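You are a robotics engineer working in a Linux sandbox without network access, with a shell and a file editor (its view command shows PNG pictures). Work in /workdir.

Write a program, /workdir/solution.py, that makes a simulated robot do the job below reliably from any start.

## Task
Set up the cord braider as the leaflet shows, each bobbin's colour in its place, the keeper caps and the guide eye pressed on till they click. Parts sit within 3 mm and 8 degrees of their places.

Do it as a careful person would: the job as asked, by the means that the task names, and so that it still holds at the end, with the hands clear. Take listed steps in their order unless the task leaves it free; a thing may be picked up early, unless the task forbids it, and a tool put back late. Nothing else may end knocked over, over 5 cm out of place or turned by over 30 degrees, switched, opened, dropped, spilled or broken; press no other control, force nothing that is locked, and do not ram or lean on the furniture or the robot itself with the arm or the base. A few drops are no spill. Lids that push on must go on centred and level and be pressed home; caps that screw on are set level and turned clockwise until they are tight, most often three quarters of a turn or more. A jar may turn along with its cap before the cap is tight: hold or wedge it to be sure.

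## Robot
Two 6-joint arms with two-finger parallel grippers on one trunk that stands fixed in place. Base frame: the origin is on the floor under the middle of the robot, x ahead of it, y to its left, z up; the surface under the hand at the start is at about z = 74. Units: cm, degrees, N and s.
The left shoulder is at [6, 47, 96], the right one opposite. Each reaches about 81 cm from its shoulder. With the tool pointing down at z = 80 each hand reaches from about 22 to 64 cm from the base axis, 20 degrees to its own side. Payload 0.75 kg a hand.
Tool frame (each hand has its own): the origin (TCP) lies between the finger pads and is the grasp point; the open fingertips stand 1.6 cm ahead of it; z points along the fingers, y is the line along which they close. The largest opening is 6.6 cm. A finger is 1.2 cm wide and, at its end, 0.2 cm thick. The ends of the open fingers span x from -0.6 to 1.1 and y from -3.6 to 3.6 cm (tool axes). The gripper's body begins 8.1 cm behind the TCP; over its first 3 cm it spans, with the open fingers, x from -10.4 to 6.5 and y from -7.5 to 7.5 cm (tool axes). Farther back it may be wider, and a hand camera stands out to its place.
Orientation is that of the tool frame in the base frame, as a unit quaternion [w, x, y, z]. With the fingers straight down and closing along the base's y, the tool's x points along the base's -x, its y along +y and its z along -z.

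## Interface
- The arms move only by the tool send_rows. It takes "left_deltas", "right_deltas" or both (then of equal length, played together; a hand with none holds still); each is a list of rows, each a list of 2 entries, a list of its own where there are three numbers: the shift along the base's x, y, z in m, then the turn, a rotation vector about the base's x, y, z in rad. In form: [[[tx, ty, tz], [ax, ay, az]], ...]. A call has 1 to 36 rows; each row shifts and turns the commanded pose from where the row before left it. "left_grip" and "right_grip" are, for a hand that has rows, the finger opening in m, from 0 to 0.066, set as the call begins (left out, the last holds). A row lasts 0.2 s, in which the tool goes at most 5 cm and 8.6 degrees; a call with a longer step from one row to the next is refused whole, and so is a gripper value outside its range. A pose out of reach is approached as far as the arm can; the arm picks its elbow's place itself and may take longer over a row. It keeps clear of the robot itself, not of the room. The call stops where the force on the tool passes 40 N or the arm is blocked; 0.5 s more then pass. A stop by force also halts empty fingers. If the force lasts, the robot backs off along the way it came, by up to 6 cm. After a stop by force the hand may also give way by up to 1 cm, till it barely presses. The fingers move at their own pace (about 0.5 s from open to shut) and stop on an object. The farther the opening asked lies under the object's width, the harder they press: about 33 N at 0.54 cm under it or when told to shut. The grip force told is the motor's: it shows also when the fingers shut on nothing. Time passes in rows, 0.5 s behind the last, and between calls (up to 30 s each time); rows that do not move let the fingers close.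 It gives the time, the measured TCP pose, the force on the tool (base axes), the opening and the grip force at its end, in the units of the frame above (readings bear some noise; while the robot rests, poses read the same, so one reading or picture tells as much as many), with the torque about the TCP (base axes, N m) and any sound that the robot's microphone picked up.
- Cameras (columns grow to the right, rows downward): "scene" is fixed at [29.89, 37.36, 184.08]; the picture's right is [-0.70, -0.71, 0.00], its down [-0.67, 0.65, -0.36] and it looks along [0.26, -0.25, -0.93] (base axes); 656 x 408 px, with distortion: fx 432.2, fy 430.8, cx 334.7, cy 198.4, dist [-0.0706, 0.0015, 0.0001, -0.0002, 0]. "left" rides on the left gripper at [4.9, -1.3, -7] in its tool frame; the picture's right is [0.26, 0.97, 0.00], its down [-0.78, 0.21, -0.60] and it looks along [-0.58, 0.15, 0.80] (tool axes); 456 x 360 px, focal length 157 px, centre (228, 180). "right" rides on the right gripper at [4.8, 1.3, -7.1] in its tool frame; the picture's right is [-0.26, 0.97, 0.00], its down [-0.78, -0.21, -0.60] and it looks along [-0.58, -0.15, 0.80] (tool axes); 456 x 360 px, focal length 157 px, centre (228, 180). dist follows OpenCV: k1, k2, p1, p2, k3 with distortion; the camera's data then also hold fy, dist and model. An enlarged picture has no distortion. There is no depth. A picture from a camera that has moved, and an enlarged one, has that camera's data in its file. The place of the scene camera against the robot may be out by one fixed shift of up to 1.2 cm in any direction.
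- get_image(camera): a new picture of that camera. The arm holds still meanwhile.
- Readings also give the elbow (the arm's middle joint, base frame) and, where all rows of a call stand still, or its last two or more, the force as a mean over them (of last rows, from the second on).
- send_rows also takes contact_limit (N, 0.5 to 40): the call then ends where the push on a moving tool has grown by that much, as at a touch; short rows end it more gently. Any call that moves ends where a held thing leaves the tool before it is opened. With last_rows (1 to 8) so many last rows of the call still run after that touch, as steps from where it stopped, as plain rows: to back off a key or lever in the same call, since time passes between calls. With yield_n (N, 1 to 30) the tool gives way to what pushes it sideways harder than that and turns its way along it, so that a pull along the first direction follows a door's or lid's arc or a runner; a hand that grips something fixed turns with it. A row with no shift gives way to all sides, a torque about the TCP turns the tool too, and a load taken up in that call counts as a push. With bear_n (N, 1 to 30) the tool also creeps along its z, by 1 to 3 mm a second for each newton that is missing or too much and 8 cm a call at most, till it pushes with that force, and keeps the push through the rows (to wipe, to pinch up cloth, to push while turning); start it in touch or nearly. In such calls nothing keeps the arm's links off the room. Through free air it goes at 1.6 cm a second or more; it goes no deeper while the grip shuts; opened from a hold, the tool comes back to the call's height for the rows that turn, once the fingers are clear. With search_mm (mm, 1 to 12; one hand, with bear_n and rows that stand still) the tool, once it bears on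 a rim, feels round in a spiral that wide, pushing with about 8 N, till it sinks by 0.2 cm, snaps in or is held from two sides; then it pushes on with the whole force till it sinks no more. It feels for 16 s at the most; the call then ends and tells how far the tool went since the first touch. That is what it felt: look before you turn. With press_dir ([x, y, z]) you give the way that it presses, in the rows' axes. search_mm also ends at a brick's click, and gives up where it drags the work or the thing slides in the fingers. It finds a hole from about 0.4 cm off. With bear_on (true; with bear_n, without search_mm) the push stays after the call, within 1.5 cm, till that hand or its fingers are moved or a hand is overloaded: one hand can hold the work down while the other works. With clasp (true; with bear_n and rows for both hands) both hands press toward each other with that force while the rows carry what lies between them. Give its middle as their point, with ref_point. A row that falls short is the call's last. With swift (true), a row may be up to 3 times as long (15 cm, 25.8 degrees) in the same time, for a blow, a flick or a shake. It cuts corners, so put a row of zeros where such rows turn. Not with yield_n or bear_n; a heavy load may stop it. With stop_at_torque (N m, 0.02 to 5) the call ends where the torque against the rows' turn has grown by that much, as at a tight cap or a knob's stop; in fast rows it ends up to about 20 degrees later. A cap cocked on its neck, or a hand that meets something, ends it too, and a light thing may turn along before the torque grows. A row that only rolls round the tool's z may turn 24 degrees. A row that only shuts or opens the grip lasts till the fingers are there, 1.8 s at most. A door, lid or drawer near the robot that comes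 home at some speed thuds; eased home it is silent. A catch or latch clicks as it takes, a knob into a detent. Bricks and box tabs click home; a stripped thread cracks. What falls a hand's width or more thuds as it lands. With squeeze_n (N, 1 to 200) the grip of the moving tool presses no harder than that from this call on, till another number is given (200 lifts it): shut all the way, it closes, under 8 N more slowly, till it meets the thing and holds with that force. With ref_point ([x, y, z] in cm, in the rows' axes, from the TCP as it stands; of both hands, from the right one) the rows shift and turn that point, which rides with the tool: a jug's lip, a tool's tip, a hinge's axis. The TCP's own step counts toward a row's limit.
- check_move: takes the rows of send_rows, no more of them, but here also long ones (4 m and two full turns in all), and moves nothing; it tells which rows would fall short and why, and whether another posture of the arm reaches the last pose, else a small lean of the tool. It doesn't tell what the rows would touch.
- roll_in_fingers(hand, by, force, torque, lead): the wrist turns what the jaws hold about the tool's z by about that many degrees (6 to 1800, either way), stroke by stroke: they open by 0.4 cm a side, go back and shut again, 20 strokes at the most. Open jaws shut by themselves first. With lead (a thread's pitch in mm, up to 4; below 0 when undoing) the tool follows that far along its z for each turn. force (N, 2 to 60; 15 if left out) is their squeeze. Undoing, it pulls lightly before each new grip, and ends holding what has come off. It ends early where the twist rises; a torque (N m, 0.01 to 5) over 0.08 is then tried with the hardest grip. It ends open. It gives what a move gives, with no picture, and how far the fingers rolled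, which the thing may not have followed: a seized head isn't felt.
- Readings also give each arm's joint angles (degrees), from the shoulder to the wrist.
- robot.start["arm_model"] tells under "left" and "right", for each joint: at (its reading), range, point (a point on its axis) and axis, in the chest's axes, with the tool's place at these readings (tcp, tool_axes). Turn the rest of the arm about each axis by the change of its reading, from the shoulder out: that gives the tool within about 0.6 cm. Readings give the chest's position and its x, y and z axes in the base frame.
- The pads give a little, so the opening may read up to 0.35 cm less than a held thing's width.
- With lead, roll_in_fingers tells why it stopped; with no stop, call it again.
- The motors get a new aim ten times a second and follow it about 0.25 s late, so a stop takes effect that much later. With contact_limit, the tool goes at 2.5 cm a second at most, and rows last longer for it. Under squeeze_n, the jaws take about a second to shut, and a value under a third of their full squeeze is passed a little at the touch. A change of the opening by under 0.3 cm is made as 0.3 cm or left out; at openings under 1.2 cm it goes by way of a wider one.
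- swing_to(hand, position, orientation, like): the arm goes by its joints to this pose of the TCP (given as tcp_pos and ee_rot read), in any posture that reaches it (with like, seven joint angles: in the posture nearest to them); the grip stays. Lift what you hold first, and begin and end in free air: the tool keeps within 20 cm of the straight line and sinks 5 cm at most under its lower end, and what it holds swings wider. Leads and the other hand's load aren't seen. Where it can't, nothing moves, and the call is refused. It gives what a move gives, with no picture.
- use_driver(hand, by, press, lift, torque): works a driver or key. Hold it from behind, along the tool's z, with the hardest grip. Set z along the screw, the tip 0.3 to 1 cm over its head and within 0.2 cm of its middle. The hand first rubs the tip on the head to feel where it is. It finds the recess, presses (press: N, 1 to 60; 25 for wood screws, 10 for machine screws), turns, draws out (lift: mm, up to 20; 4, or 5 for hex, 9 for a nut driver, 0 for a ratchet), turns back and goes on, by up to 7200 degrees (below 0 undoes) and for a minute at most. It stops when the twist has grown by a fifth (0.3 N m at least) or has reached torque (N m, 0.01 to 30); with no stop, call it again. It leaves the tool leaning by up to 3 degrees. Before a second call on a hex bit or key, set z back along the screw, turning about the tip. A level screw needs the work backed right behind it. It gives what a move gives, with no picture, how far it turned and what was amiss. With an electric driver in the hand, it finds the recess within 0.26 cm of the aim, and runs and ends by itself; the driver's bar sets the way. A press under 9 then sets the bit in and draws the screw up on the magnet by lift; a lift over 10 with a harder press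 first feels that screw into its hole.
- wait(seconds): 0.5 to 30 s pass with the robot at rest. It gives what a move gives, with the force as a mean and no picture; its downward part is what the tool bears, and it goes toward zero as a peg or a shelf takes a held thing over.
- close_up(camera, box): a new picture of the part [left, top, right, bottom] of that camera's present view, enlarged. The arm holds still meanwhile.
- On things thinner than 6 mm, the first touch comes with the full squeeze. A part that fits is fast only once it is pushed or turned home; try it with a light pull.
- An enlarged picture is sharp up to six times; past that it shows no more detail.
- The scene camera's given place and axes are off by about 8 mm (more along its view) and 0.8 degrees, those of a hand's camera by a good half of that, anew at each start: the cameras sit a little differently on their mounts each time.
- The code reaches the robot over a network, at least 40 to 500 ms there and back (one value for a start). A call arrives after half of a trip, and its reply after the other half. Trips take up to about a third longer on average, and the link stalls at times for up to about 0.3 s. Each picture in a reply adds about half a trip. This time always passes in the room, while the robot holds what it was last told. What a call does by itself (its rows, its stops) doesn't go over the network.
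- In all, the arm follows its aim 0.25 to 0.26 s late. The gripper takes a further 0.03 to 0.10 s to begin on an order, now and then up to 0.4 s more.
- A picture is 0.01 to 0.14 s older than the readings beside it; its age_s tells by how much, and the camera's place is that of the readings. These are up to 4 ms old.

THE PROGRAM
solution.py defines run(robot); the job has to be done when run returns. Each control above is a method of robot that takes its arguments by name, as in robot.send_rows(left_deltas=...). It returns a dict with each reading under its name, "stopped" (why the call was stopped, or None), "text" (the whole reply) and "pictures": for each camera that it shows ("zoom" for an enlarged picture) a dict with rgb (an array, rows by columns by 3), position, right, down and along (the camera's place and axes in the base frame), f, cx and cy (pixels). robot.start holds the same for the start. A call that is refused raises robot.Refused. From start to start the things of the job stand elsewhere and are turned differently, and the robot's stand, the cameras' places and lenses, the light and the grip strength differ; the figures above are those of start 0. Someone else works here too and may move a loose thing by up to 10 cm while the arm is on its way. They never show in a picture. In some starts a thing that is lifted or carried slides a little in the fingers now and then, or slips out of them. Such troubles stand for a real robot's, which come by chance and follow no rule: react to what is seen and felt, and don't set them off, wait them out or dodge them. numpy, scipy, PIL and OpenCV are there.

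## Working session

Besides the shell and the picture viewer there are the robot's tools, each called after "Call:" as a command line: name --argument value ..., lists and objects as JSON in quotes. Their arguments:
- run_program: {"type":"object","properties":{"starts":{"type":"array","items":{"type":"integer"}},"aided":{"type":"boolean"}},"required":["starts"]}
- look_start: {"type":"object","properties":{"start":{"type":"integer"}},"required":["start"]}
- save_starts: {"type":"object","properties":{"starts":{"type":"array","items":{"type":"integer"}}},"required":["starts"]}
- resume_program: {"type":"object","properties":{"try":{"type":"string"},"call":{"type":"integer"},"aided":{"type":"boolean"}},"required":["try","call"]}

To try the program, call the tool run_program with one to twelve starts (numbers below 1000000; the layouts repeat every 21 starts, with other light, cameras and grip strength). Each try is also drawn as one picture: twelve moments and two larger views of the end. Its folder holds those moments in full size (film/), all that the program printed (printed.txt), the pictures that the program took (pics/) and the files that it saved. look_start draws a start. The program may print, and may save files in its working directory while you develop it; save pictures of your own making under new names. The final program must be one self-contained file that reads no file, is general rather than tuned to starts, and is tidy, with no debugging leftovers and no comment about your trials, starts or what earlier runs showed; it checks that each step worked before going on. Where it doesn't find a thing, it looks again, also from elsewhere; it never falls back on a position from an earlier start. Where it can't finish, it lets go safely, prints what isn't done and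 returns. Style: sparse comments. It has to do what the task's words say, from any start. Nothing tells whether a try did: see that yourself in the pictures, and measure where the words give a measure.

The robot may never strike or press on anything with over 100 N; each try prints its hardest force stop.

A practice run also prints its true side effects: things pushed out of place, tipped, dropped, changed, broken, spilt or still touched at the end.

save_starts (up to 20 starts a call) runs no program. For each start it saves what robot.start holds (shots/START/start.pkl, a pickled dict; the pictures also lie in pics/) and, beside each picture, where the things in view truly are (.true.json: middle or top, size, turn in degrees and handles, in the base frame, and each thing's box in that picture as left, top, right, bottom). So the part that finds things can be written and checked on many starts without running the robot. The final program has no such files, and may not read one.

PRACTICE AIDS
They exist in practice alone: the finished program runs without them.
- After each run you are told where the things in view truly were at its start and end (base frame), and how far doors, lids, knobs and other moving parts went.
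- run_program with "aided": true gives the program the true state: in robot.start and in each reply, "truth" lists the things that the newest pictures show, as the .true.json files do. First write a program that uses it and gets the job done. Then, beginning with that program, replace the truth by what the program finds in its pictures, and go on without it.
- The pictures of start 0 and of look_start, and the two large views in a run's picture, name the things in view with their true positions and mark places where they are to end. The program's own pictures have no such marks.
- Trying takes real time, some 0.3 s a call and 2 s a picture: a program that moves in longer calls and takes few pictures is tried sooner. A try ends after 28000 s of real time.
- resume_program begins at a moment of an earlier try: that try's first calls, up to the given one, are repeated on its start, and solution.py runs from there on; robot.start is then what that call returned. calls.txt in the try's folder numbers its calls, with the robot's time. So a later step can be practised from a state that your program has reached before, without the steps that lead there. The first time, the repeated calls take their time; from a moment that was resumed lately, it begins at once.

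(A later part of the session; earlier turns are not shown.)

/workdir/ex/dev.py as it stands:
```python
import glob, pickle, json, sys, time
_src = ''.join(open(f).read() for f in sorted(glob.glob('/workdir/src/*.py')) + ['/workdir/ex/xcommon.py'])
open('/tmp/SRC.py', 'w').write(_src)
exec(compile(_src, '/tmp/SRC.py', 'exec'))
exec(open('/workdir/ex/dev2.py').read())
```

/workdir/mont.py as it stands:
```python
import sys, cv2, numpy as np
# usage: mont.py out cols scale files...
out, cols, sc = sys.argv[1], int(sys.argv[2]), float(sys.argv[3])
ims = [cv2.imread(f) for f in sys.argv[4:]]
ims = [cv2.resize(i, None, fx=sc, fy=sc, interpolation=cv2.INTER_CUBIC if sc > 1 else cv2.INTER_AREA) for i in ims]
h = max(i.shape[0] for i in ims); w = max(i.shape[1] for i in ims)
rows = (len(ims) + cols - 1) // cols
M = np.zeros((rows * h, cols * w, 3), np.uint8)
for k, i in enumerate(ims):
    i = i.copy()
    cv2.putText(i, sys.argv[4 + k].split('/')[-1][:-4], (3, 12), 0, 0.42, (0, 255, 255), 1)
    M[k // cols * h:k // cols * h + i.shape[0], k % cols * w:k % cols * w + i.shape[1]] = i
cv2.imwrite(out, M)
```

```bash
cd /workdir; cat src/j_skill.py
```

```text
# ---------------------------------------------------------------- taking, fitting and pressing

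STIFFNESS = np.array([160, 190, 600, 15, 75, 10]) * 100.0
SECOND_TRIES = 0.15 * np.array([(0, 0, 0), (0, 0, 0), (0, 0, 0), (1, 0, 0), (-1, 0, 0), (0, 1, 0), (0, -1, 0)])


def aligned(place, hold, near):
    """The tool pose, near the given one, that puts a part held like this at the place."""
    if not place.kind.turned:
        return max(place.T @ place.kind.turns @ inv(hold), key=lambda T: np.trace(T[:3, :3].T @ near[:3, :3]))
    R = swing(near[:3, :3] @ hold[:3, 2], place.T[:3, 2]) @ near[:3, :3]
    return pose(place.T[:3, 3] - R @ hold[:3, 3], R)


def misfit(T, place):
    """How far a part at T is beside and above the place, and by how many degrees it is turned from it."""
    turned = angle(T[:3, 2], place.T[:3, 2])
    if not place.kind.turned:
        turned = min(norm(rotvec(inv(T) @ P)) for P in place.T @ place.kind.turns)
    return norm((T - place.T)[:2, 3]), (T - place.T)[2, 3], turned / DEG


def started(thing, place):
    """Whether the part already sits on or in its place, though maybe not home."""
    beside, above, turned = misfit(thing.T, place)
    return thing.kind is place.kind and beside < 0.5 and turned < 7 and above < place.sunk - 0.2


def behind(thing, kind, way):
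    """The place from which the foot of an upright part of that kind can push the thing along the way."""
    points = apply(thing.T, thing.kind.points)
    foot = np.r_[thing.spots().mean(0)[:2], points[:, 2].min() + 0.35]
    back = next(d for d in itertools.count(0, 0.1) if kind.shape.distance(points - foot + d * way).min() > 0.05 and d > 1)
    return part(kind, pose(foot - (back + 0.6) * way))


class Handler(Workcell):
    """Moves one part at a time."""

    def __init__(self, robot):
        super().__init__(robot)
        self.attempt, self.failures = None, []

    def costs(self, arm, T, place, things):
        """The handling costs of the tool poses, raised near those at which something went wrong before."""
        cost = handling_costs(arm, T, place, [t for t in things if t is not place] + [self.stand()])
        for P in (P for who, P in self.failures if who is arm):
            cost += 6 * (norm((T - P)[:, :3, 3]) < 3) * ((T[:, :3, :3] * P[:3, :3]).sum((1, 2)) > 2.85)
        return cost

    def refind(self, arm, thing, T, doubt):
        seen = self.sight(arm, thing, T, doubt)
        if seen is None:
            self.things.remove(thing)
            raise Trouble("the %s is not where it was" % thing.kind.name)
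        return seen

    def take(self, arm, thing, k, grip):
        """Closes the fingers on the part, with that one of its grips in the k-th of its turns."""
        grasp, width = thing.kind.turns[k] @ thing.kind.grasps[grip], thing.kind.width[grip]
        self.park(self.other(arm))
        arm.grip(thing.kind.opening)
        seen = thing.T
        self.attempt = arm, seen @ grasp
        self.travel(arm, within_reach(arm, raised(seen @ grasp, 6)))
        for doubt, height, within in ((2.2, 2.5, 0.5), (0.6, 0.8, 0.3), (0.4, 0, 0.14)):
            if height > 2 and (gone := self.moved()):
                self.things, self.attempt = [t for t in self.things if t not in gone], None
                raise Trouble("the %s has been moved" % gone[0].kind.name)
            seen = self.refind(arm, thing, seen, doubt)
            arm.go(raised(seen @ grasp, height), within)
        note(" at grasp", offset(arm.tool(), seen @ grasp) / SCALE)  #D
        hold = inv(arm.tool()) @ seen
        hold[1, 3] = inv(grasp)[1, 3]
        thing.T = seen
        self.things.remove(thing)
        arm.grip(0)
        note(" gap", arm.gap, width)  #D
        if not -0.55 < arm.gap - width < 0.3:
            arm.grip(thing.kind.opening)
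            raise Trouble("the fingers did not close on the %s" % thing.kind.name)
        arm.held, arm.hold = thing, hold

    def lift(self, arm):
        arm.creep(raised(arm.tool(), arm.held.sunk + 2.5))
        if not self.sight_held(arm) and not self.sight_held(arm):
            raise Trouble("the %s does not show in the fingers" % arm.held.kind.name)

    def carry(self, arm, place):
        """Takes the held part to above the place, and returns the tool pose at which it would be home."""
        T = place.T @ place.kind.turns @ inv(arm.hold)
        cost = self.costs(arm, T, place, self.things)
        if not np.isfinite(cost.min()):
            raise Trouble("the %s cannot be brought to its place as it is held" % place.kind.name)
        goal = T[cost.argmin()]
        self.attempt = arm, goal
        self.travel(arm, arm.joints(raised(goal, place.sunk + 2.3)))
        return goal

    def line_up(self, arm, place, goal, observer):
        """Hovers over the place till the pictures agree, and returns the tool pose at which the part is home."""
        for _ in range(4):
            if place.sunk:
                self.sight_base(arm)
            aim = copy.copy(place)
            if place.kind is EYE and place.sunk:
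                arch = next(t for t in self.things if t.kind is ARCH)
                seen = self.sight(arm, arch, arch.T, 0.5)
                if seen is None:
                    raise Trouble("the arch does not show")
                aim.T = seen @ pose(EYE_SEAT)
            self.sight_held(arm)
            if observer:
                self.sight_legs(arm, observer)
            goal = aligned(aim, arm.hold, goal)
            miss = offset(raised(goal, place.sunk + 2), arm.tool())
            if norm(miss[3:]) > 9 * DEG:
                goal = self.carry(arm, place)
            else:
                arm.settle(arm.line(raised(goal, place.sunk + 2)))
            if norm(miss[:2]) < 0.5 and norm(miss[3:]) < 2 * DEG:
                break
        return goal

    def enter(self, arm, goal, depth):
        """Eases the part down; whether it has gone in, or has stopped on the rim."""
        for height in (1.4, 0.9, 0.5, 0.3, 0.3):
            arm.creep(raised(goal, depth + height))
            state("creep", arm, goal)  #D
            if height < 0.6 and norm(offset(arm.tool(), goal)[:2]) < 0.12:
                break
        for _ in range(3):
            arm.creep(raised(goal, max(depth - 1.0, -0.3)), 0.5)
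            state("enter", arm, goal)  #D
            if not depth or offset(arm.tool(), goal)[2] < max(depth - 0.6, 0.62 * depth):
                return True
            if arm.force[2] > 6:
                break
        return False

    def press(self, arm, goal, snaps):
        """Pushes straight down, harder and harder, till the part clicks or, if it has no catch, is home."""
        clicks, start, J, trim = self.link.clicks, arm.aim.copy(), jacobian(arm.q), 0
        for force in np.arange(3, 64, 3):
            trim = trim + 0.5 * np.linalg.solve(J, offset(goal, arm.tool()) * [1, 1, 0, 1, 1, 1])
            arm.send([start - force * J[2] / STIFFNESS + trim] * 3)
            state("press %d" % force, arm, goal)  #D
            home = self.link.clicks > clicks if snaps else offset(arm.tool(), goal)[2] < 0.15
            if home or arm.force[2] > (33 if snaps else 14):
                break
        arm.send(arm.ramp(start, 1.0))

    def bring(self, arm, place):
        """Carries the held part to the place and starts it in; returns the tool pose at which it is home."""
        self.park(self.other(arm))
        goal, observer = self.carry(arm, place), None
        if place.kind is ARCH:
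            legs = apply(arm.tool() @ arm.hold, [(x, 0, z) for x in (-9, 9) for z in range(-1, 11)])
            observer = self.look_at([self.other(arm)], legs, (20, 24, 28, 33, 38, 45), TABLE, 0.4)
        for shift in SECOND_TRIES:
            goal = pose(shift) @ self.line_up(arm, place, goal, observer)
            if self.enter(arm, goal, place.sunk):
                return goal
            arm.settle(arm.line(raised(goal, place.sunk + 2)))
        raise Trouble("the %s does not go in" % place.kind.name)

    def leave(self, arm, place, goal):
        """Pushes the part home and lets go; whether it then sits as it should."""
        thing, snaps, clicks = arm.held, place.snaps(), self.link.clicks
        arm.follow(raised(goal, -0.5))
        state("home", arm, goal)  #D
        if snaps and self.link.clicks == clicks or offset(arm.tool(), goal)[2] > 0.3 and place.sunk:
            self.press(arm, goal, snaps)
        arm.follow(raised(goal, 0.2))
        state("relaxed", arm, goal)  #D
        thing.T, thing.sunk, arm.held = place.T, place.sunk, None
        self.things.append(thing)
        arm.grip(thing.kind.opening)
        arm.settle(arm.line(raised(arm.tool(), min(place.sunk + 2.5, 4))))
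        if place.sunk:
            self.sight_base(arm)
        if snaps and self.link.clicks > clicks:
            return True
        seen = self.refind(arm, thing, place.T, 0.6)
        beside, above, turned = misfit(seen, place)
        if place.sunk and beside < 0.4 and above < 0.3 and turned < 6:
            return not snaps
        thing.T = seen
        return not place.sunk

    def shove(self, arm, thing, target):
        """Pushes the thing toward the target, in short strokes, with the foot of the held part."""
        for _ in range(10):
            self.carry(arm, behind(thing, arm.held.kind, unit(target - thing.T[:3, 3])))
            thing.T = self.refind(arm, thing, thing.T, 1.5)
            way = (target - thing.T[:3, 3]) * [1, 1, 0]
            note(" shove", thing.T[:3, 3], way)  #D
            if norm(way) < 1.5:
                break
            goal = self.bring(arm, behind(thing, arm.held.kind, unit(way)))
            arm.creep(pose(2.6 * unit(way)) @ goal)
            state("pushed", arm, goal)  #D
            thing.T = pose(1.8 * unit(way)) @ thing.T
            arm.creep(raised(pose(2 * unit(way)) @ goal, 2.5))
```

```bash
cd /workdir; cat src/k_job.py; cat ex/xcommon.py; cat ex/sub.py
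```

```text
# ---------------------------------------------------------------- the job

FAIR, PATIENCE, MOST_MOVES = 30, 6, 70


def leaflet_steps(B):
    """The places of the parts on the base at B, step by step."""
    return [[part(CARRIER, B @ pose((*hole, -1.6)), 1.6) for hole in HOLES],
            [part(BOBBINS[colour], B @ pose((*hole, 1.6)), 6.3) for hole, colour in zip(HOLES, ("blue", "red", "red", "gold"))],
            [part(CAP, B @ pose((*hole, 6.8)), 1.1) for hole in HOLES],
            [part(ARCH, B @ pose((0, 0, 0.1), rot(-np.pi / 2 * EZ)), 3.0)],
            [part(EYE, B @ pose((0, 0, 0.1)) @ pose(EYE_SEAT), 0.8)],
            [part(CRANK, B @ pose((0, -16.4, -0.65), rot(np.pi * EZ)), 2.2)]]


class Job(Handler):
    def __init__(self, robot):
        super().__init__(robot)
        self.steps, self.fitted, self.bound_for = [], {}, []

    def open_steps(self):
        return list(filter(None, ([goal for goal in step if goal not in self.fitted] for step in self.steps)))

    def parts_for(self, goals):
        return [t for t in self.things if t not in self.fitted.values() and any(t.kind is g.kind for g in goals)]

    def near_base(self, goals):
        return [t for t in self.parts_for(goals) if not t.sunk and self.base.distance(t.T[:3, 3]) < 16]

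    def vacant(self, place, things):
        """Whether none of the things is in the way of a part at this place."""
        return all(t.distance(place.spots()).min() > 0 for t in things
                   if not place.sunk or t.loose and t not in self.fitted.values())

    def table(self, place, things):
        """The cost of handling the part at this place, by arm, turn and grasp."""
        kind = place.kind
        T = (place.T @ kind.turns[:, None] @ kind.grasps).reshape(-1, 4, 4)
        return np.reshape([self.costs(arm, T, place, things) for arm in self.arms], (2, len(kind.turns), -1)) + kind.cost

    def spare_places(self, thing, more_rests=()):
        """Where the part can wait for a new grasp."""
        kind, things = thing.kind, [t for t in self.things if t is not thing]
        places = [goal for goal in self.steps[0] if kind is CARRIER and goal not in self.fitted]
        if kind is CRANK and len(self.open_steps()) == 1:
            places += [part(CRANK, g.T @ turn(k * np.pi / 2 * EZ), g.sunk) for g in self.steps[-1] for k in (1, 2, 3)]
        rests = kind.rests[:1] if kind.turned and kind is not CARRIER else []
        if kind.turned and not thing.upright():
            rests += [turn(a * DEG * EZ) @ T for T in kind.rests if abs(T[2, 2]) < 0.3 for a in range(0, 360, 60)]
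        rests += more_rests
        X = level_grid(26, 46, -30, 31, TABLE, 1.5).reshape(-1, 3)
        clear = np.min([t.distance(X + 0.8 * EZ) for t in things], 0)
        far = np.max([norm((X - arm.shoulder)[:, :2]) for arm in self.arms], 0)
        cost = np.maximum(far, 57) - 3 * np.minimum(clear, 8) + np.where(clear < 3.5, np.inf, 0)
        for _ in range(3 if len(rests) < 2 else 2):
            if np.isfinite(cost.min()):
                spot = X[cost.argmin()]
                places += [part(kind, pose(spot - apply(T, kind.spots).mean(0) * [1, 1, 0]) @ T) for T in rests]
                cost[norm(X - spot) < 7] = np.inf
        return places

    def route(self, thing, goal=None, without=None):
        """The cost and the moves that bring the part to the goal, or else out of the way."""
        things = [t for t in self.things if t is not thing and t is not without]

        def table(place):
            return self.table(place, things) + (np.inf if not self.vacant(place, things) else 0 if place.upright() else 3)

        places = [thing] + [goal] * bool(goal)
        tables = [self.table(thing, things)] + [table(place) for place in places[1:]]
        if not goal or best_move(*tables)[0] > 12 + tables[0].min() + tables[1].min():
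            places += [place for place in self.spare_places(thing) if place is not goal]
            tables += [table(place) for place in places[len(tables):]]
        ends = [1] if goal else [i for i, p in enumerate(places) if not p.sunk and norm((p.T - thing.T)[:2, 3]) > 5]
        cost, moves = best_route(tables, ends) if ends else (np.inf, [])
        return cost, thing, [(self.arms[arm], k, grasp, places[place]) for arm, k, grasp, place in moves]

    def rake(self, thing):
        """Frees a part that no hand can get at with a carrier or a bobbin; whether a way was found to do so."""
        things = [t for t in self.things if t is not thing]
        for length, azimuth in itertools.product((7, 10, 13, 16), range(0, 360, 20)):
            way = rot(azimuth * DEG * EZ)[:, 0]
            track = [part(thing.kind, pose((0, 0, 0.2) + d * way) @ thing.T) for d in range(1, length + 1)]
            if all(self.vacant(place, things) for place in track) and self.table(track[-3], things).min() < 12:
                for tool in self.parts_for(self.steps[0]) + self.parts_for(self.steps[1]):
                    start = behind(thing, tool.kind, way)
                    if tool is not thing and self.vacant(start, things):
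                        cost, (arm, k, grasp) = best_move(self.table(tool, self.things), self.table(start, things))
                        if cost < FAIR:
                            arm, self.bound_for = self.arms[arm], []
                            note("rake", arm.name, tool.kind.name, cost, length, azimuth)  #D
                            self.take(arm, tool, k, grasp)
                            self.lift(arm)
                            self.shove(arm, thing, track[-1].T[:3, 3])
                            self.set_down(arm)
                            return True
        return False

    def rescue(self, steps):
        """A route out of the way for a part that would be walled in by the time its turn comes."""
        for i, goals in enumerate(steps):
            then = [t for t in self.things if t not in self.parts_for(sum(steps[:i], []))] + sum(steps[:i + 1], [])
            for thing in self.near_base(goals):
                if (later := self.table(thing, then).min()) > 16:
                    if self.table(thing, self.things).min() < later - 6 and (route := self.route(thing))[0] < 10 + later:
                        return route
        return None

    def next_route(self, goals):
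        """The route for the part that would be hardest to fit later, or for one that stands in its way."""
        parts = self.parts_for(goals)
        if not parts:
            raise Trouble("the %s is not to be found" % goals[0].kind.name)
        rest = [t for t in self.things if t not in parts]

        def direct(extra):
            here, there = ([self.table(p, rest + extra) for p in places] for places in (parts, goals))
            return np.array([[0 if started(t, g) else min(best_move(a, b)[0], 60) if t.kind is g.kind else 1000
                              for t, a in zip(parts, here)] for g, b in zip(goals, there)])

        now, later = direct([]), direct(goals)
        pairs = sorted(zip(*linear_sum_assignment(now)), key=lambda pair: -later[pair] - now[pair])
        pairs = [pair for pair in dict.fromkeys(pairs + list(np.ndindex(now.shape))) if now[pair] < 1000]
        routes = []
        for i, j in pairs:
            routes.append(self.route(parts[j], goals[i]))
            if routes[-1][0] < FAIR:
                return routes[-1]
        best = min(routes, key=lambda route: route[0])
        for (i, j), blocker in itertools.product(pairs[:len(goals)], self.parts_for(sum(self.open_steps(), []))):
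            if blocker is not parts[j] and min(blocker.distance(p.T[:3, 3]) for p in (parts[j], goals[i])) < 14:
                if self.route(parts[j], goals[i], blocker)[0] < min(best[0] - 12, 2 * FAIR):
                    if (aside := self.route(blocker))[0] < best[0]:
                        return aside
        if not np.isfinite(best[0]):
            raise Trouble("no hand can bring the %s to its place" % goals[0].kind.name)
        return best

    def move(self, thing, moves):
        self.bound_for = [moves[-1][-1]]
        for arm, k, grasp, place in moves:
            kind = thing.kind
            note(arm.name, kind.name, thing.T[:3, 3], "->", place.T[:3, 3], "lean %.0f" % (angle((thing.T @ kind.turns[k] @ kind.grasps[grasp])[:3, 2], -EZ) / DEG), "t", self.link.time)  #D
            self.take(arm, thing, k, grasp)
            if started(thing, place):
                goal = aligned(place, arm.hold, arm.tool())
            else:
                self.lift(arm)
                goal = self.bring(arm, place)
            if not self.leave(arm, place, goal):
                raise Trouble("the %s is not home" % kind.name)
        self.enlist(thing, place)

    def enlist(self, thing, place):
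        if any(place in step for step in self.steps):
            self.fitted[place] = thing

    def back_off(self, arm):
        """Raises the hand out of whatever it is in or near."""
        height = 2.5 + (arm.held.kind.size / 2 if arm.held else 1.5)
        if room(arm, arm.q[None], arm.gap, self.around(arm), bool(arm.held))[0] < 2:
            arm.settle(arm.ramp(within_reach(arm, raised(arm.tool(), min(height, 8))), 1.5))

    def set_down(self, arm):
        """Leaves the held part where it was to go, at a spare place, where it came from, or else the way it hangs."""
        thing, origin = arm.held, copy.copy(arm.held)
        places = self.bound_for + sorted(self.spare_places(origin) + [origin], key=lambda place: not place.upright())
        for place in places + self.spare_places(origin, [thing.kind.resting(arm.tool() @ arm.hold)]):
            if arm.held and self.vacant(place, self.things):
                try:
                    if self.leave(arm, place, self.bring(arm, place)):
                        self.enlist(thing, place)
                except Trouble as trouble:
                    self.regain(trouble)

    def regain(self, trouble):
        note("TROUBLE", trouble, "t", self.link.time)  #D
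        self.failures += [self.attempt] * (self.attempt is not None)
        self.attempt = None
        for arm in self.arms:
            if isinstance(trouble, Lost) and arm.held:
                arm.held, opening = None, arm.held.kind.opening
                arm.grip(opening)
            self.back_off(arm)

    def clear_hands(self):
        for arm in self.arms:
            if arm.held:
                self.set_down(arm)
            if arm.held:
                raise Trouble("there is nowhere to leave the %s" % arm.held.kind.name)
        self.park(*self.arms)

    def take_stock(self):
        """Brings what is known of the things up to date."""
        self.clear_hands()
        for arm in self.arms:
            arm.anchor()
        if self.base is None:
            self.find_base()
            self.steps = leaflet_steps(self.base.T)
        gone = [t for t in self.moved() if t not in self.fitted.values()]
        self.things = [t for t in self.things if t not in gone]
        known, places = list(self.things), sum(self.open_steps()[:1], [])
        view = self.survey(places) if missing(self.things) else None
        for arm in self.arms:
            if not arm.calibrated:
                self.calibrate(arm)
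        for thing in [t for t in self.things if t.loose and t not in known and not t.upright()]:
            self.confirm(thing)
        if missing(self.things):
            self.search(view, places)

    def check(self):
        """Forgets the fitted parts whose colours the fixed camera does not see in their places."""
        self.park(*self.arms)
        view = self.overview(np.vstack([t.box() for t in self.fitted.values()]), 1)
        for goal, thing in list(self.fitted.items()):
            own, _, visible = likeness(view, thing, self.things)
            note("check", thing.kind.name, "%.2f %.2f" % (own, visible))  #D
            if visible > 0.4 and own < 0.3:
                self.things.remove(self.fitted.pop(goal))
        if self.open_steps():
            raise Trouble("the %s is no longer in its place" % self.open_steps()[0][0].kind.name)

    def assemble(self):
        for _ in range(MOST_MOVES):
            checkpoint(self)  #D
            if not (steps := self.open_steps()):
                return self.check()
            fixed = [t for t in self.things if not t.loose or t in self.fitted.values()]
            if any(self.table(t, fixed).min() > FAIR and self.rake(t) for t in self.near_base(sum(steps, []))):
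                continue
            cost, thing, moves = self.rescue(steps) or self.next_route(steps[0])
            note("cost %.1f" % cost)  #D
            self.move(thing, moves)
        raise Trouble("the moves do not bring the job on")

    def finish(self):
        """Does the job, starting afresh after each trouble; returns the last trouble if it cannot be done."""
        trouble, stuck_at = None, []
        while stuck_at.count(len(self.fitted)) < PATIENCE:
            try:
                if trouble:
                    self.regain(trouble)
                self.take_stock()
                return self.assemble()
            except Trouble as latest:
                trouble = latest
                stuck_at.append(len(self.fitted))
        with contextlib.suppress(Trouble):
            self.regain(trouble)
            self.clear_hands()
        return trouble


def run(robot):
    job = Job(robot)
    trouble = job.finish()
    if trouble:
        left = [goal.kind.name for step in job.open_steps() for goal in step] or ["everything"]
        print("Stopped: %s. Not done: %s." % (trouble, ", ".join(left)))
    else:
        print("The braider is set up.")


# ---------------------------------------------------------------- development hooks
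import pickle, os, traceback
np.set_printoptions(suppress=True, precision=2, linewidth=200)
DEBUG, RAW, LOGS, SHOWN, COUNT = [], [], [], [], [0]
Link.time = 0
def note(*a): print(*a, file=open("notes.txt", "a"))
def state(tag, arm, goal):
    d = offset(arm.tool(), goal)
    note("  ", tag, d[:3], "rot %.1f" % (norm(d[3:]) / DEG), "aim", offset(arm.tool(arm.aim), arm.tool())[:3], "F", arm.force, "gap", arm.gap)
def heard(reply):
    COUNT[0] += 1; Link.time = reply.get("time_s", Link.time)
    extra = [l for l in reply["text"].split("\n") if not l.startswith(("left_", "right_", "chest", "time")) and "allow a turn" not in l and "picture" not in l.lower() and "has an f" not in l and not l.startswith("stops so") and l.strip() != "taken" and l.strip()]
    if extra: note("  TEXT", str(extra)[:300], 'F', reply.get('left_contact_force'), reply.get('right_contact_force'), 'call', COUNT[0])
    if len(DEBUG) > len(RAW): dump()
def overlay(view, items):
    im = np.clip(view.rgb[..., ::-1], 0, 255).astype(np.uint8).copy()
    for k, (shape, T) in enumerate(items):
        for u in view.outline(shape, T)[1]: im[int(round(u[1])), int(round(u[0]))] = [(0, 255, 0), (255, 0, 255), (255, 255, 0)][k % 3]
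    return im
def shown(view, things):
    n = len(SHOWN); SHOWN.append(0)
    cv2.imwrite('look%d.jpg' % n, overlay(view, placed(things)), [1, 85]); cv2.imwrite('rawlook%d.jpg' % n, view.rgb[..., ::-1].astype(np.uint8), [1, 97])
    pickle.dump((view.f, view.T, things[0].T), open('rawlook%d.pkl' % n, 'wb'))
    note("LOOK", n, "missing", [k.name for k in missing(things)], "tipped", [(t.kind.name, t.T[:3, 3], round(t.T[2, 2], 2)) for t in things if t.loose and not t.upright()], "t", Link.time)
def dump():
    for i in range(len(RAW), len(DEBUG)):
        view, items = DEBUG[i]; DEBUG[i] = None
        RAW.append((cv2.imencode('.jpg', np.clip(view.rgb[..., ::-1], 0, 255).astype(np.uint8), [1, 96])[1], view.f, view.centre, view.T, [T for _, T in items]))
        im = overlay(view, items); cv2.putText(im, str(i), (3, 14), 0, 0.5, (0, 255, 255), 1); cv2.imwrite('dbg%03d.jpg' % i, im, [1, 93])
def _named():
    kinds = {k: v for k, v in globals().items() if isinstance(v, Kind)} | {'B' + k: v for k, v in BOBBINS.items()}
    return kinds | {'S' + k: v.shape for k, v in kinds.items()} | {k: v for k, v in globals().items() if isinstance(v, Shape) or (isinstance(v, type) and v.__module__ == __name__)}
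def checkpoint(job):
    names = {id(v): k for k, v in _named().items()}; names[id(job.link.robot)] = 'robot'
    class P(pickle.Pickler):
        def persistent_id(self, o): return names.get(id(o))
    for l in [a.first_view for a in job.arms] + [job.lens]: l.rgb = l.tone = None
    with open('ck%d.pkl' % COUNT[0], 'wb') as f: P(f).dump(job)
    note('CK', COUNT[0])
def load(path, robot=None):
    names = _named() | {'robot': robot}
    class U(pickle.Unpickler):
        def persistent_load(self, k): return names[k]
    return U(open(path, 'rb')).load()
_run = run
def run(robot):
    try:
        if os.path.exists('/workdir/ex/resume.txt'):
            tr, n = open('/workdir/ex/resume.txt').read().split(); COUNT[0] = int(n)
            job = load('/workdir/runs/%s/ck%s.pkl' % (tr, n), robot); stock, first = job.take_stock, [1]
            job.bound_for = []
            for a in job.arms:
                a.calibrated = True
                if not hasattr(a, 'command'): a.command = a.q; a.posture = robot.start[a.name + '_joint angles']; a.anchor()
            def once():
                del job.take_stock
            job.take_stock = once
            print(job.finish())
        else: _run(robot)
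    except Exception: note(traceback.format_exc()); raise
    finally:
        dump(); pickle.dump(RAW, open('raw.pkl', 'wb'))
        print(''.join(l for l in open('notes.txt') if l.startswith('TROUBLE'))[:600])
def sub(f,a,b,n=1):
    s=open('/workdir/src/'+f).read(); assert s.count(a)>=1,(f,a); assert n==0 or s.count(a)==n,(f,a,s.count(a)); open('/workdir/src/'+f,'w').write(s.replace(a,b))
```

```bash
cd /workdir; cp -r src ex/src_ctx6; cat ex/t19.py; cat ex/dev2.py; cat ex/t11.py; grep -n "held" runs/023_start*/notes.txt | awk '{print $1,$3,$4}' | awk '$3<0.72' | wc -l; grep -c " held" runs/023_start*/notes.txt
```

```text
exec(open('/workdir/ex/t11.py').read().split("if __name__")[0])
run='023_start66'; job=load('/workdir/runs/%s/ck187.pkl'%run); arm=job.arms[0]; ims=[]
v0,(S,)=rawview(run,32); hold=inv(v0.T@inv(arm.mount()))@raised(S,.8); print(hold[:3,3], angle(hold[:3,2],-EZ)/DEG)
for n in (33,34,36):
    v,_=rawview(run,n); T=v.T@inv(arm.mount()); v.blockers=[(fingers(.7),inv(arm.mount()))]
    sigma=spread([0.3,0.1,0.3,2,5,2],T@pose(PAD),T@hold); fits=[]
    for a in range(-48,49,6):
        G=T@pose(PAD)@turn(a*DEG*EY)@pose(-PAD)@hold
        f=locate(CARRIER.shape,G,v,4*sigma,45); fits.append(f)
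    fits.sort(key=lambda f:-f.share)
    for f in fits[:4]: print(n,'%.2f %d'%(f.share,f.count),offset(inv(T)@f.T,hold)/SCALE)
    ims.append(draw(v,[(CARRIER.shape,fits[0].T)],.8))
grid(ims,3,'m.png')
def draw(view, items, scale=1.5):
    im = cv2.resize(np.clip(view.rgb[..., ::-1], 0, 255).astype(np.uint8), None, fx=scale, fy=scale, interpolation=cv2.INTER_CUBIC)
    cols = [(0, 255, 0), (0, 0, 255), (255, 255, 0), (255, 0, 255), (0, 255, 255)]
    for k, (shape, T) in enumerate(items):
        for u in view.outline(shape, T)[1]:
            p = np.round((u + 0.5) * scale - 0.5).astype(int)
            im[p[1]:p[1] + 1 + (scale > 1.6), p[0]:p[0] + 1 + (scale > 1.6)] = cols[k % 5]
    return im
def grid(ims, cols, name):
    h = max(i.shape[0] for i in ims); w = max(i.shape[1] for i in ims)
    M = np.zeros(((len(ims) + cols - 1) // cols * h, cols * w, 3), np.uint8)
    for k, i in enumerate(ims): M[k // cols * h:k // cols * h + i.shape[0], k % cols * w:k % cols * w + i.shape[1]] = i
    cv2.imwrite('/workdir/pics/' + name, M)
def surveys(pat='*'):
    for d in sorted(glob.glob('/workdir/runs/%s/survey.png' % pat)):
        d = d[:-11]
        if d[-11:-8] in ('009', '011', '012', '013', '014'): continue
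        B, T, f, truth = pickle.load(open(d + '/frame.pkl', 'rb')); rgb = cv2.imread(d + '/survey.png')[..., ::-1]
        yield d.split('/')[-1], View(dict(rgb=rgb, f=f, cx=rgb.shape[1] / 2, cy=rgb.shape[0] / 2), T), B, truth
def rawview(run, i):
    jpg, f, c, T, Ts = pickle.load(open('/workdir/runs/%s/raw.pkl' % run, 'rb'))[i]
    return View(dict(rgb=cv2.imdecode(jpg, 1)[..., ::-1], f=f[0], cx=c[0] + .5, cy=c[1] + .5), T), Ts
def lookview(run, n):
    f, T, B = pickle.load(open('/workdir/runs/%s/rawlook%d.pkl' % (run, n), 'rb')); rgb = cv2.imread('/workdir/runs/%s/rawlook%d.jpg' % (run, n))[..., ::-1]
    return View(dict(rgb=rgb, f=f[0], cx=rgb.shape[1] / 2, cy=rgb.shape[0] / 2), T), B
KINDS = {'bobbin carrier': CARRIER, 'keeper cap': CAP, 'ceramic guide eye': EYE, 'guide arch': ARCH, 'hand crank': CRANK, 'carrier holder': CARRIER_HOLDER} | {c + ' cord bobbin': k for c, k in BOBBINS.items()}
def from_truth(truth):
    out = []
    for t in truth:
        if t['name'] not in KINDS: continue
        k = KINDS[t['name']]; T = pose(t['centre'], rot(t['yaw'] * DEG * EZ) @ rot(t['tilt'] * DEG * EY)) @ pose(-k.shape.bounds().mean(0))
        out.append(part(k, T, {ARCH: 3.4, CRANK: 1.6}.get(k, 0)))
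        if k in (ARCH, CRANK): out.append(part(ARCH_HOLDER if k is ARCH else CRANK_HOLDER, T))
    return out
exec(open('/workdir/ex/dev.py').read())
def ck(run,i=0):
    fs=sorted(glob.glob('/workdir/runs/%s/ck*.pkl'%run),key=lambda f:int(f.split('ck')[-1][:-4])); return load(fs[i])
def pic(f):
    d=json.load(open(f[:-4]+'.json')); d['rgb']=cv2.imread(f)[...,::-1]; return d
if __name__=='__main__':
  ims=[]
  for run in ('020_start42','020_start60','020_start52'):
    job=ck(run)
    zs=[f for f in sorted(glob.glob('/workdir/runs/%s/pics/*_zoom.png'%run)) if pic(f)['rgb'].shape[1]==456]
    arm=job.arms[0]; d=pic(zs[0]); print(run,arm.x[MOUNT]/SCALE,job.arms[1].x[MOUNT]/SCALE)
    v=View(d,arm.mount()); sh=copy.copy(fingers(6.6)); sh.hulls=[]
    ims.append(draw(v,[(sh,np.eye(4))],1.5))
  job=ck('020_start42',-4); arm=job.arms[0]
  v,Ts=rawview('020_start42',41); T=v.T@inv(arm.mount()); T=raised(T,2.35-3.6); print('lean',angle(T[:3,2],-EZ)/DEG,T[:3,3],heading(T[:3,2])/DEG)
  P=apply(T,hand_points(.5)); print('lowest',P[P[:,2].argmin()],hand_points(.5)[P[:,2].argmin()]); d=job.base.distance(P); print(d.min(),hand_points(.5)[d.argmin()], arm.joints(T)/DEG)
  grid(ims,2,'m.png')
26
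runs/023_start64/notes.txt:35
runs/023_start66/notes.txt:45
runs/023_start84/notes.txt:49
runs/023_start93/notes.txt:46
runs/023_start96/notes.txt:47
runs/023_start98/notes.txt:37
```

```bash
cd /workdir; for r in 64 66 84 93 96 98; do echo "== $r"; awk '/^(left|right) /{k=$2" "$3} /^ held/{printf "%s:%s ", substr(k,1,3), $3} /^TROUBLE/{printf "[T] "}' runs/023_start$r/notes.txt; echo; grep TROUBLE runs/023_start$r/notes.txt | cut -c1-110 | head -8; done
```

```text
== 64
car:0.83 car:0.82 car:0.84 car:0.81 car:0.90 car:0.83 car:0.82 car:0.82 blu:0.88 blu:0.91 blu:0.95 blu:0.92 red:0.80 red:0.74 red:0.94 red:0.94 gol:0.93 gol:0.89 gol:0.87 kee:0.91 kee:0.92 kee:0.94 kee:0.92 kee:0.87 kee:0.89 kee:0.94 kee:0.86 kee:0.90 kee:0.92 kee:0.94 kee:0.88 kee:0.85 kee:0.86 gui:0.70 gui:0.74 [T] [T] [T] [T] [T] [T] 
TROUBLE the guide eye is not where it was t 1231.2
TROUBLE no hand can bring the guide eye to its place t 1243.0
TROUBLE no hand can bring the guide eye to its place t 1254.6
TROUBLE no hand can bring the guide eye to its place t 1259.9
TROUBLE no hand can bring the guide eye to its place t 1265.1
TROUBLE no hand can bring the guide eye to its place t 1270.4
== 66
:0.79 :0.78 :0.81 :0.83 :0.78 :0.76 :0.78 car:0.79 car:0.74 car:0.79 car:0.73 car:0.71 car:0.63 [T] [T] [T] car:0.61 car:0.61 car:0.63 [T] car:0.84 car:0.76 car:0.79 car:0.81 red:0.94 red:0.94 red:0.96 red:0.87 blu:0.95 blu:0.93 gol:0.90 gol:0.89 kee:0.91 kee:0.91 kee:0.87 kee:0.92 kee:0.96 kee:0.95 kee:0.94 kee:0.96 gui:0.74 gui:0.74 gui:0.80 gui:0.70 cra:0.86 cra:0.84 
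TROUBLE the carrier cannot be brought to its place as it is held t 426.8
TROUBLE the carrier cannot be brought to its place as it is held t 426.8
TROUBLE the carrier cannot be brought to its place as it is held t 426.8
TROUBLE the carrier is not where it was t 455.1
== 84
car:0.85 car:0.84 car:0.60 [T] car:0.57 car:0.64 [T] car:0.64 car:0.66 car:0.88 car:0.85 car:0.84 car:0.84 red:0.85 red:0.91 red:0.95 red:0.94 red:0.91 red:0.89 red:0.92 red:0.84 blu:0.88 blu:0.92 blu:0.94 blu:0.91 gol:0.89 gol:0.89 gol:0.93 gol:0.85 kee:0.94 kee:0.95 kee:0.94 kee:0.89 kee:0.97 kee:0.97 kee:0.96 kee:0.92 kee:0.95 kee:0.97 kee:0.92 kee:0.88 kee:0.95 kee:0.95 gui:0.94 gui:0.99 gui:0.75 gui:0.75 gui:0.74 gui:0.76 cra:0.81 cra:0.79 
TROUBLE stopped in row 6 (left hand): the force on the tool passed its limit at 40 N (the readings are from af
TROUBLE no straight way for the left hand t 269.8
== 93
gol:0.82 gol:0.87 car:0.76 car:0.72 car:0.83 car:0.76 car:0.73 car:0.77 car:0.74 car:0.77 car:0.78 red:0.90 red:0.86 [T] red:0.90 red:0.86 blu:0.93 blu:0.93 red:0.86 red:0.84 gol:0.87 gol:0.82 kee:0.89 kee:0.94 kee:0.75 kee:0.81 kee:0.86 kee:0.94 kee:0.87 kee:0.87 kee:0.93 kee:0.88 kee:0.95 kee:0.89 gui:0.93 gui:0.90 gui:0.90 gui:0.65 gui:0.61 gui:0.66 gui:0.62 gui:0.61 gui:0.71 gui:0.66 cra:0.73 cra:0.76 cra:0.74 
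TROUBLE the red bobbin is not where it was t 564.7
== 96
car:0.74 [T] [T] [T] [T] [T] [T] car:0.73 car:0.79 car:0.76 [T] car:0.88 car:0.78 car:0.85 car:0.83 car:0.80 car:0.81 car:0.83 car:0.85 blu:0.96 blu:0.91 gol:0.94 gol:0.91 red:0.92 red:0.87 red:0.96 red:0.87 kee:0.92 kee:0.92 kee:0.92 kee:0.87 kee:0.91 kee:0.93 kee:0.90 kee:0.87 kee:0.91 kee:0.88 kee:0.91 kee:0.88 gui:0.92 gui:0.89 gui:0.76 gui:0.75 gui:0.73 gui:0.70 cra:0.67 cra:0.68 cra:0.72 [T] [T] [T] [T] [T] [T] 
TROUBLE the carrier cannot be brought to its place as it is held t 285.2
TROUBLE the carrier cannot be brought to its place as it is held t 289.1
TROUBLE the carrier cannot be brought to its place as it is held t 292.9
TROUBLE the carrier cannot be brought to its place as it is held t 292.9
TROUBLE the carrier cannot be brought to its place as it is held t 292.9
TROUBLE the carrier cannot be brought to its place as it is held t 292.9
TROUBLE the carrier is not where it was t 396.7
TROUBLE the crank is not where it was t 1663.8
== 98
car:0.80 car:0.79 car:0.79 car:0.83 car:0.82 car:0.83 car:0.80 car:0.87 car:0.78 car:0.81 red:0.80 red:0.84 blu:0.92 blu:0.92 red:0.92 red:0.86 [T] gol:0.89 gol:0.89 kee:0.94 kee:0.85 kee:0.94 kee:0.88 kee:0.90 kee:0.88 kee:0.91 kee:0.91 kee:0.89 kee:0.92 gui:0.90 gui:0.92 gui:0.68 gui:0.60 gui:0.60 gui:0.60 cra:0.77 cra:0.78 cra:0.75 
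TROUBLE the keeper cap has been moved t 559.6
```

```bash
cd /workdir; grep -n -v "^    go\|^   creep" runs/023_start84/notes.txt | sed -n '/held #.* 0.60/,+14p' | cut -c1-190 | head -20; grep -n -B12 "held #.* 0.60" runs/023_start84/notes.txt | grep -v "  go" | cut -c1-170; echo; grep -v "^    go\|^   creep\|^ base\|^ fingers" runs/023_start96/notes.txt | head -34 | cut -c1-170
```

```text
52: held #9 0.60 186 [-0.34 -0.02  0.09  0.84  0.74 -0.12] gap 0.68
53:  TEXT ['stopped in row 6 (left hand): the force on the tool passed its limit at 40 N (the readings are from after the stop); the commanded pose is now the measured one'] F [-2.3, 0.8, -0
54:TROUBLE stopped in row 6 (left hand): the force on the tool passed its limit at 40 N (the readings are from after the stop); the commanded pose is now the measured one t 253.8
55: base 0.97 500 [-0.04 -0.   -0.02  0.07  0.01  0.08]
56: held #10 0.57 202 [ -1.56   0.03   0.14  -0.69 -11.16  -0.32] gap 0.68
57: base 0.96 373 [ 0.08 -0.05 -0.06 -0.24 -0.27 -0.01]
58: held #11 0.64 207 [-0.16  0.04 -0.29 -1.88 -7.04 -0.06] gap 0.68
59:TROUBLE no straight way for the left hand t 269.8
60: base 0.96 574 [-0.05 -0.07  0.08  0.01  0.31 -0.1 ]
61: held #12 0.64 208 [ 0.03 -0.   -0.14 -0.2  -0.52  0.04] gap 0.68
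62: base 0.96 544 [ 0.03 -0.02 -0.02  0.04  0.09  0.03]
63: held #13 0.66 206 [-0.04  0.01 -0.02 -0.39 -1.52  0.01] gap 0.68
67:   enter [-0.14 -0.14  0.85] rot 0.5 aim [-0.1   0.43 -1.39] F [ 1.17 -0.94  3.11] gap 0.68
68:   home [-0.04 -0.12  0.79] rot 1.0 aim [-0.22  0.42 -2.42] F [ 1.34 -0.38 15.26] gap 0.7
69:   press 3 [-0.05 -0.09  0.77] rot 0.9 aim [-0.32  0.66 -3.  ] F [-2.43  0.57 17.56] gap 0.7
40- sight #7 0.87 263 own 0.97 [-0.01 -0.02 -0.01  0.04  0.22  0.  ]
44- sight #8 0.87 248 own 0.98 [ 0.03  0.01  0.01 -0.02 -0.07 -0.  ]
50- at grasp [ 0.01 -0.    0.16  0.08 -0.11  0.32]
51- gap 0.68 0.8
52: held #9 0.60 186 [-0.34 -0.02  0.09  0.84  0.74 -0.12] gap 0.68

LOOK 0 missing ['carrier'] tipped [] t 9.1
LOOK 1 missing ['carrier'] tipped [] t 102.3
LOOK 2 missing ['carrier'] tipped [] t 144.9
LOOK 3 missing ['carrier'] tipped [] t 165.1
LOOK 4 missing ['carrier'] tipped [] t 180.1
LOOK 5 missing ['carrier'] tipped [] t 197.3
LOOK 6 missing [] tipped [('carrier', array([52.7 , 50.95, 74.21]), np.float64(0.65))] t 225.8
CK 85
cost 16.7
left carrier [52.7  50.95 74.21] -> [44.67 16.15 77.  ] lean 19 t 234.2
 sight #0 0.78 351 own 0.92 [-0.04  0.14 -0.12  0.15 -0.67 -0.05]
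 sight #1 0.83 348 own 0.84 [ 0.05  0.   -0.01  0.01 -0.13  0.04]
 sight #2 0.81 346 own 0.89 [ 0.   -0.01 -0.03  0.08 -0.26 -0.08]
 at grasp [ 0.08 -0.04  0.04 -0.54 -0.05  0.53]
 gap 0.69 0.8
 held #3 0.74 298 [ 0.07  0.03 -0.04  0.22  2.17 -0.67] gap 0.67
TROUBLE the carrier cannot be brought to its place as it is held t 285.2
TROUBLE the carrier cannot be brought to its place as it is held t 289.1
TROUBLE the carrier cannot be brought to its place as it is held t 292.9
TROUBLE the carrier cannot be brought to its place as it is held t 292.9
TROUBLE the carrier cannot be brought to its place as it is held t 292.9
TROUBLE the carrier cannot be brought to its place as it is held t 292.9
 held #4 0.73 298 [-0.02 -0.03 -0.06  0.03 -0.75 -0.08] gap 0.67
   enter [ 0.05 -0.22  0.18] rot 0.5 aim [-0.2   0.28 -1.14] F [-7.3   7.57  9.98] gap 0.67
   home [ 0.07 -0.25  0.17] rot 0.6 aim [-0.22  0.31 -1.33] F [-8.05  9.55 14.66] gap 0.67
   relaxed [ 0.08 -0.27  0.18] rot 0.5 aim [-0.23  0.32 -0.64] F [-3.98  3.38  6.03] gap 0.67
 sight #5 0.69 404 own 0.80 [ 0.15 -0.45  0.25  0.08  0.71  0.9 ]
  moved? red bobbin [34.21  2.17 74.1 ] 0.5833333333333334 0.9999999999999999 0.9712643623352051
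CK 119
cost 27.5
left carrier [23.56  7.08 76.24] -> [24.68  5.28 75.99] lean 5 t 324.7
 sight #6 0.85 358 own 0.77 [ 0.02  0.02 -0.19  0.03 -0.12  0.38]
 sight #7 0.88 355 own 0.75 [-0.02 -0.01  0.1  -0.01 -0.22 -0.12]
 sight #8 0.88 349 own 0.78 [ 0.   -0.02  0.03 -0.01 -0.   -0.03]
```

```bash
cd /workdir; python mont.py pics/m.png 3 0.8 runs/023_start84/dbg00{8,9}.jpg runs/023_start84/dbg01{0,3}.jpg runs/023_start84/dbg014.jpg runs/023_start84/dbg003.jpg; grep -n "^left\|^right" runs/023_start84/notes.txt | head -3;  sed -n '64,76p' runs/023_start84/notes.txt | cut -c1-150; sed -n '53p' runs/023_start84/notes.txt | cut -c170-
```

```text
13:left carrier [34.51 33.53 75.98] -> [57.75 12.96 77.  ] lean 45 t 108.8
35:left carrier [63.03 27.58 73.98] -> [57.68 21.76 77.  ] lean 8 t 189.9
75:left carrier [55.64 31.15 73.98] -> [48.95 12.89 77.  ] lean 4 t 319.5
   creep [-0.11 -0.01  3.25] rot 0.3 aim [-0.01  0.27 -1.03] F [ 1.21 -0.9   1.21] gap 0.68
   creep [-0.2   0.07  2.21] rot 0.6 aim [ 0.29  0.14 -0.59] F [-6.79  2.5  -0.17] gap 0.68
   creep [ 0.03 -0.    2.01] rot 0.2 aim [-0.01  0.25 -0.86] F [ 1.46 -1.06  0.68] gap 0.68
   enter [-0.14 -0.14  0.85] rot 0.5 aim [-0.1   0.43 -1.39] F [ 1.17 -0.94  3.11] gap 0.68
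   home [-0.04 -0.12  0.79] rot 1.0 aim [-0.22  0.42 -2.42] F [ 1.34 -0.38 15.26] gap 0.7
   press 3 [-0.05 -0.09  0.77] rot 0.9 aim [-0.32  0.66 -3.  ] F [-2.43  0.57 17.56] gap 0.7
   relaxed [-0.06 -0.08  0.78] rot 0.9 aim [-0.18  0.38 -1.72] F [-0.43 -0.35  7.93] gap 0.7
 base 0.96 636 [-0.    0.01  0.02 -0.01  0.08 -0.07]
 sight #14 0.86 313 own 0.91 [-0.02 -0.   -0.06 -0.04  0.26 -0.  ]
CK 120
cost 5.3
left carrier [55.64 31.15 73.98] -> [48.95 12.89 77.  ] lean 4 t 319.5
 sight #15 0.85 369 own 0.68 [-0.02  0.    0.05 -0.13  0.43  0.  ]
] F [-2.3, 0.8, -0.3] [1.7, 0.0, -0.2] call 90
```

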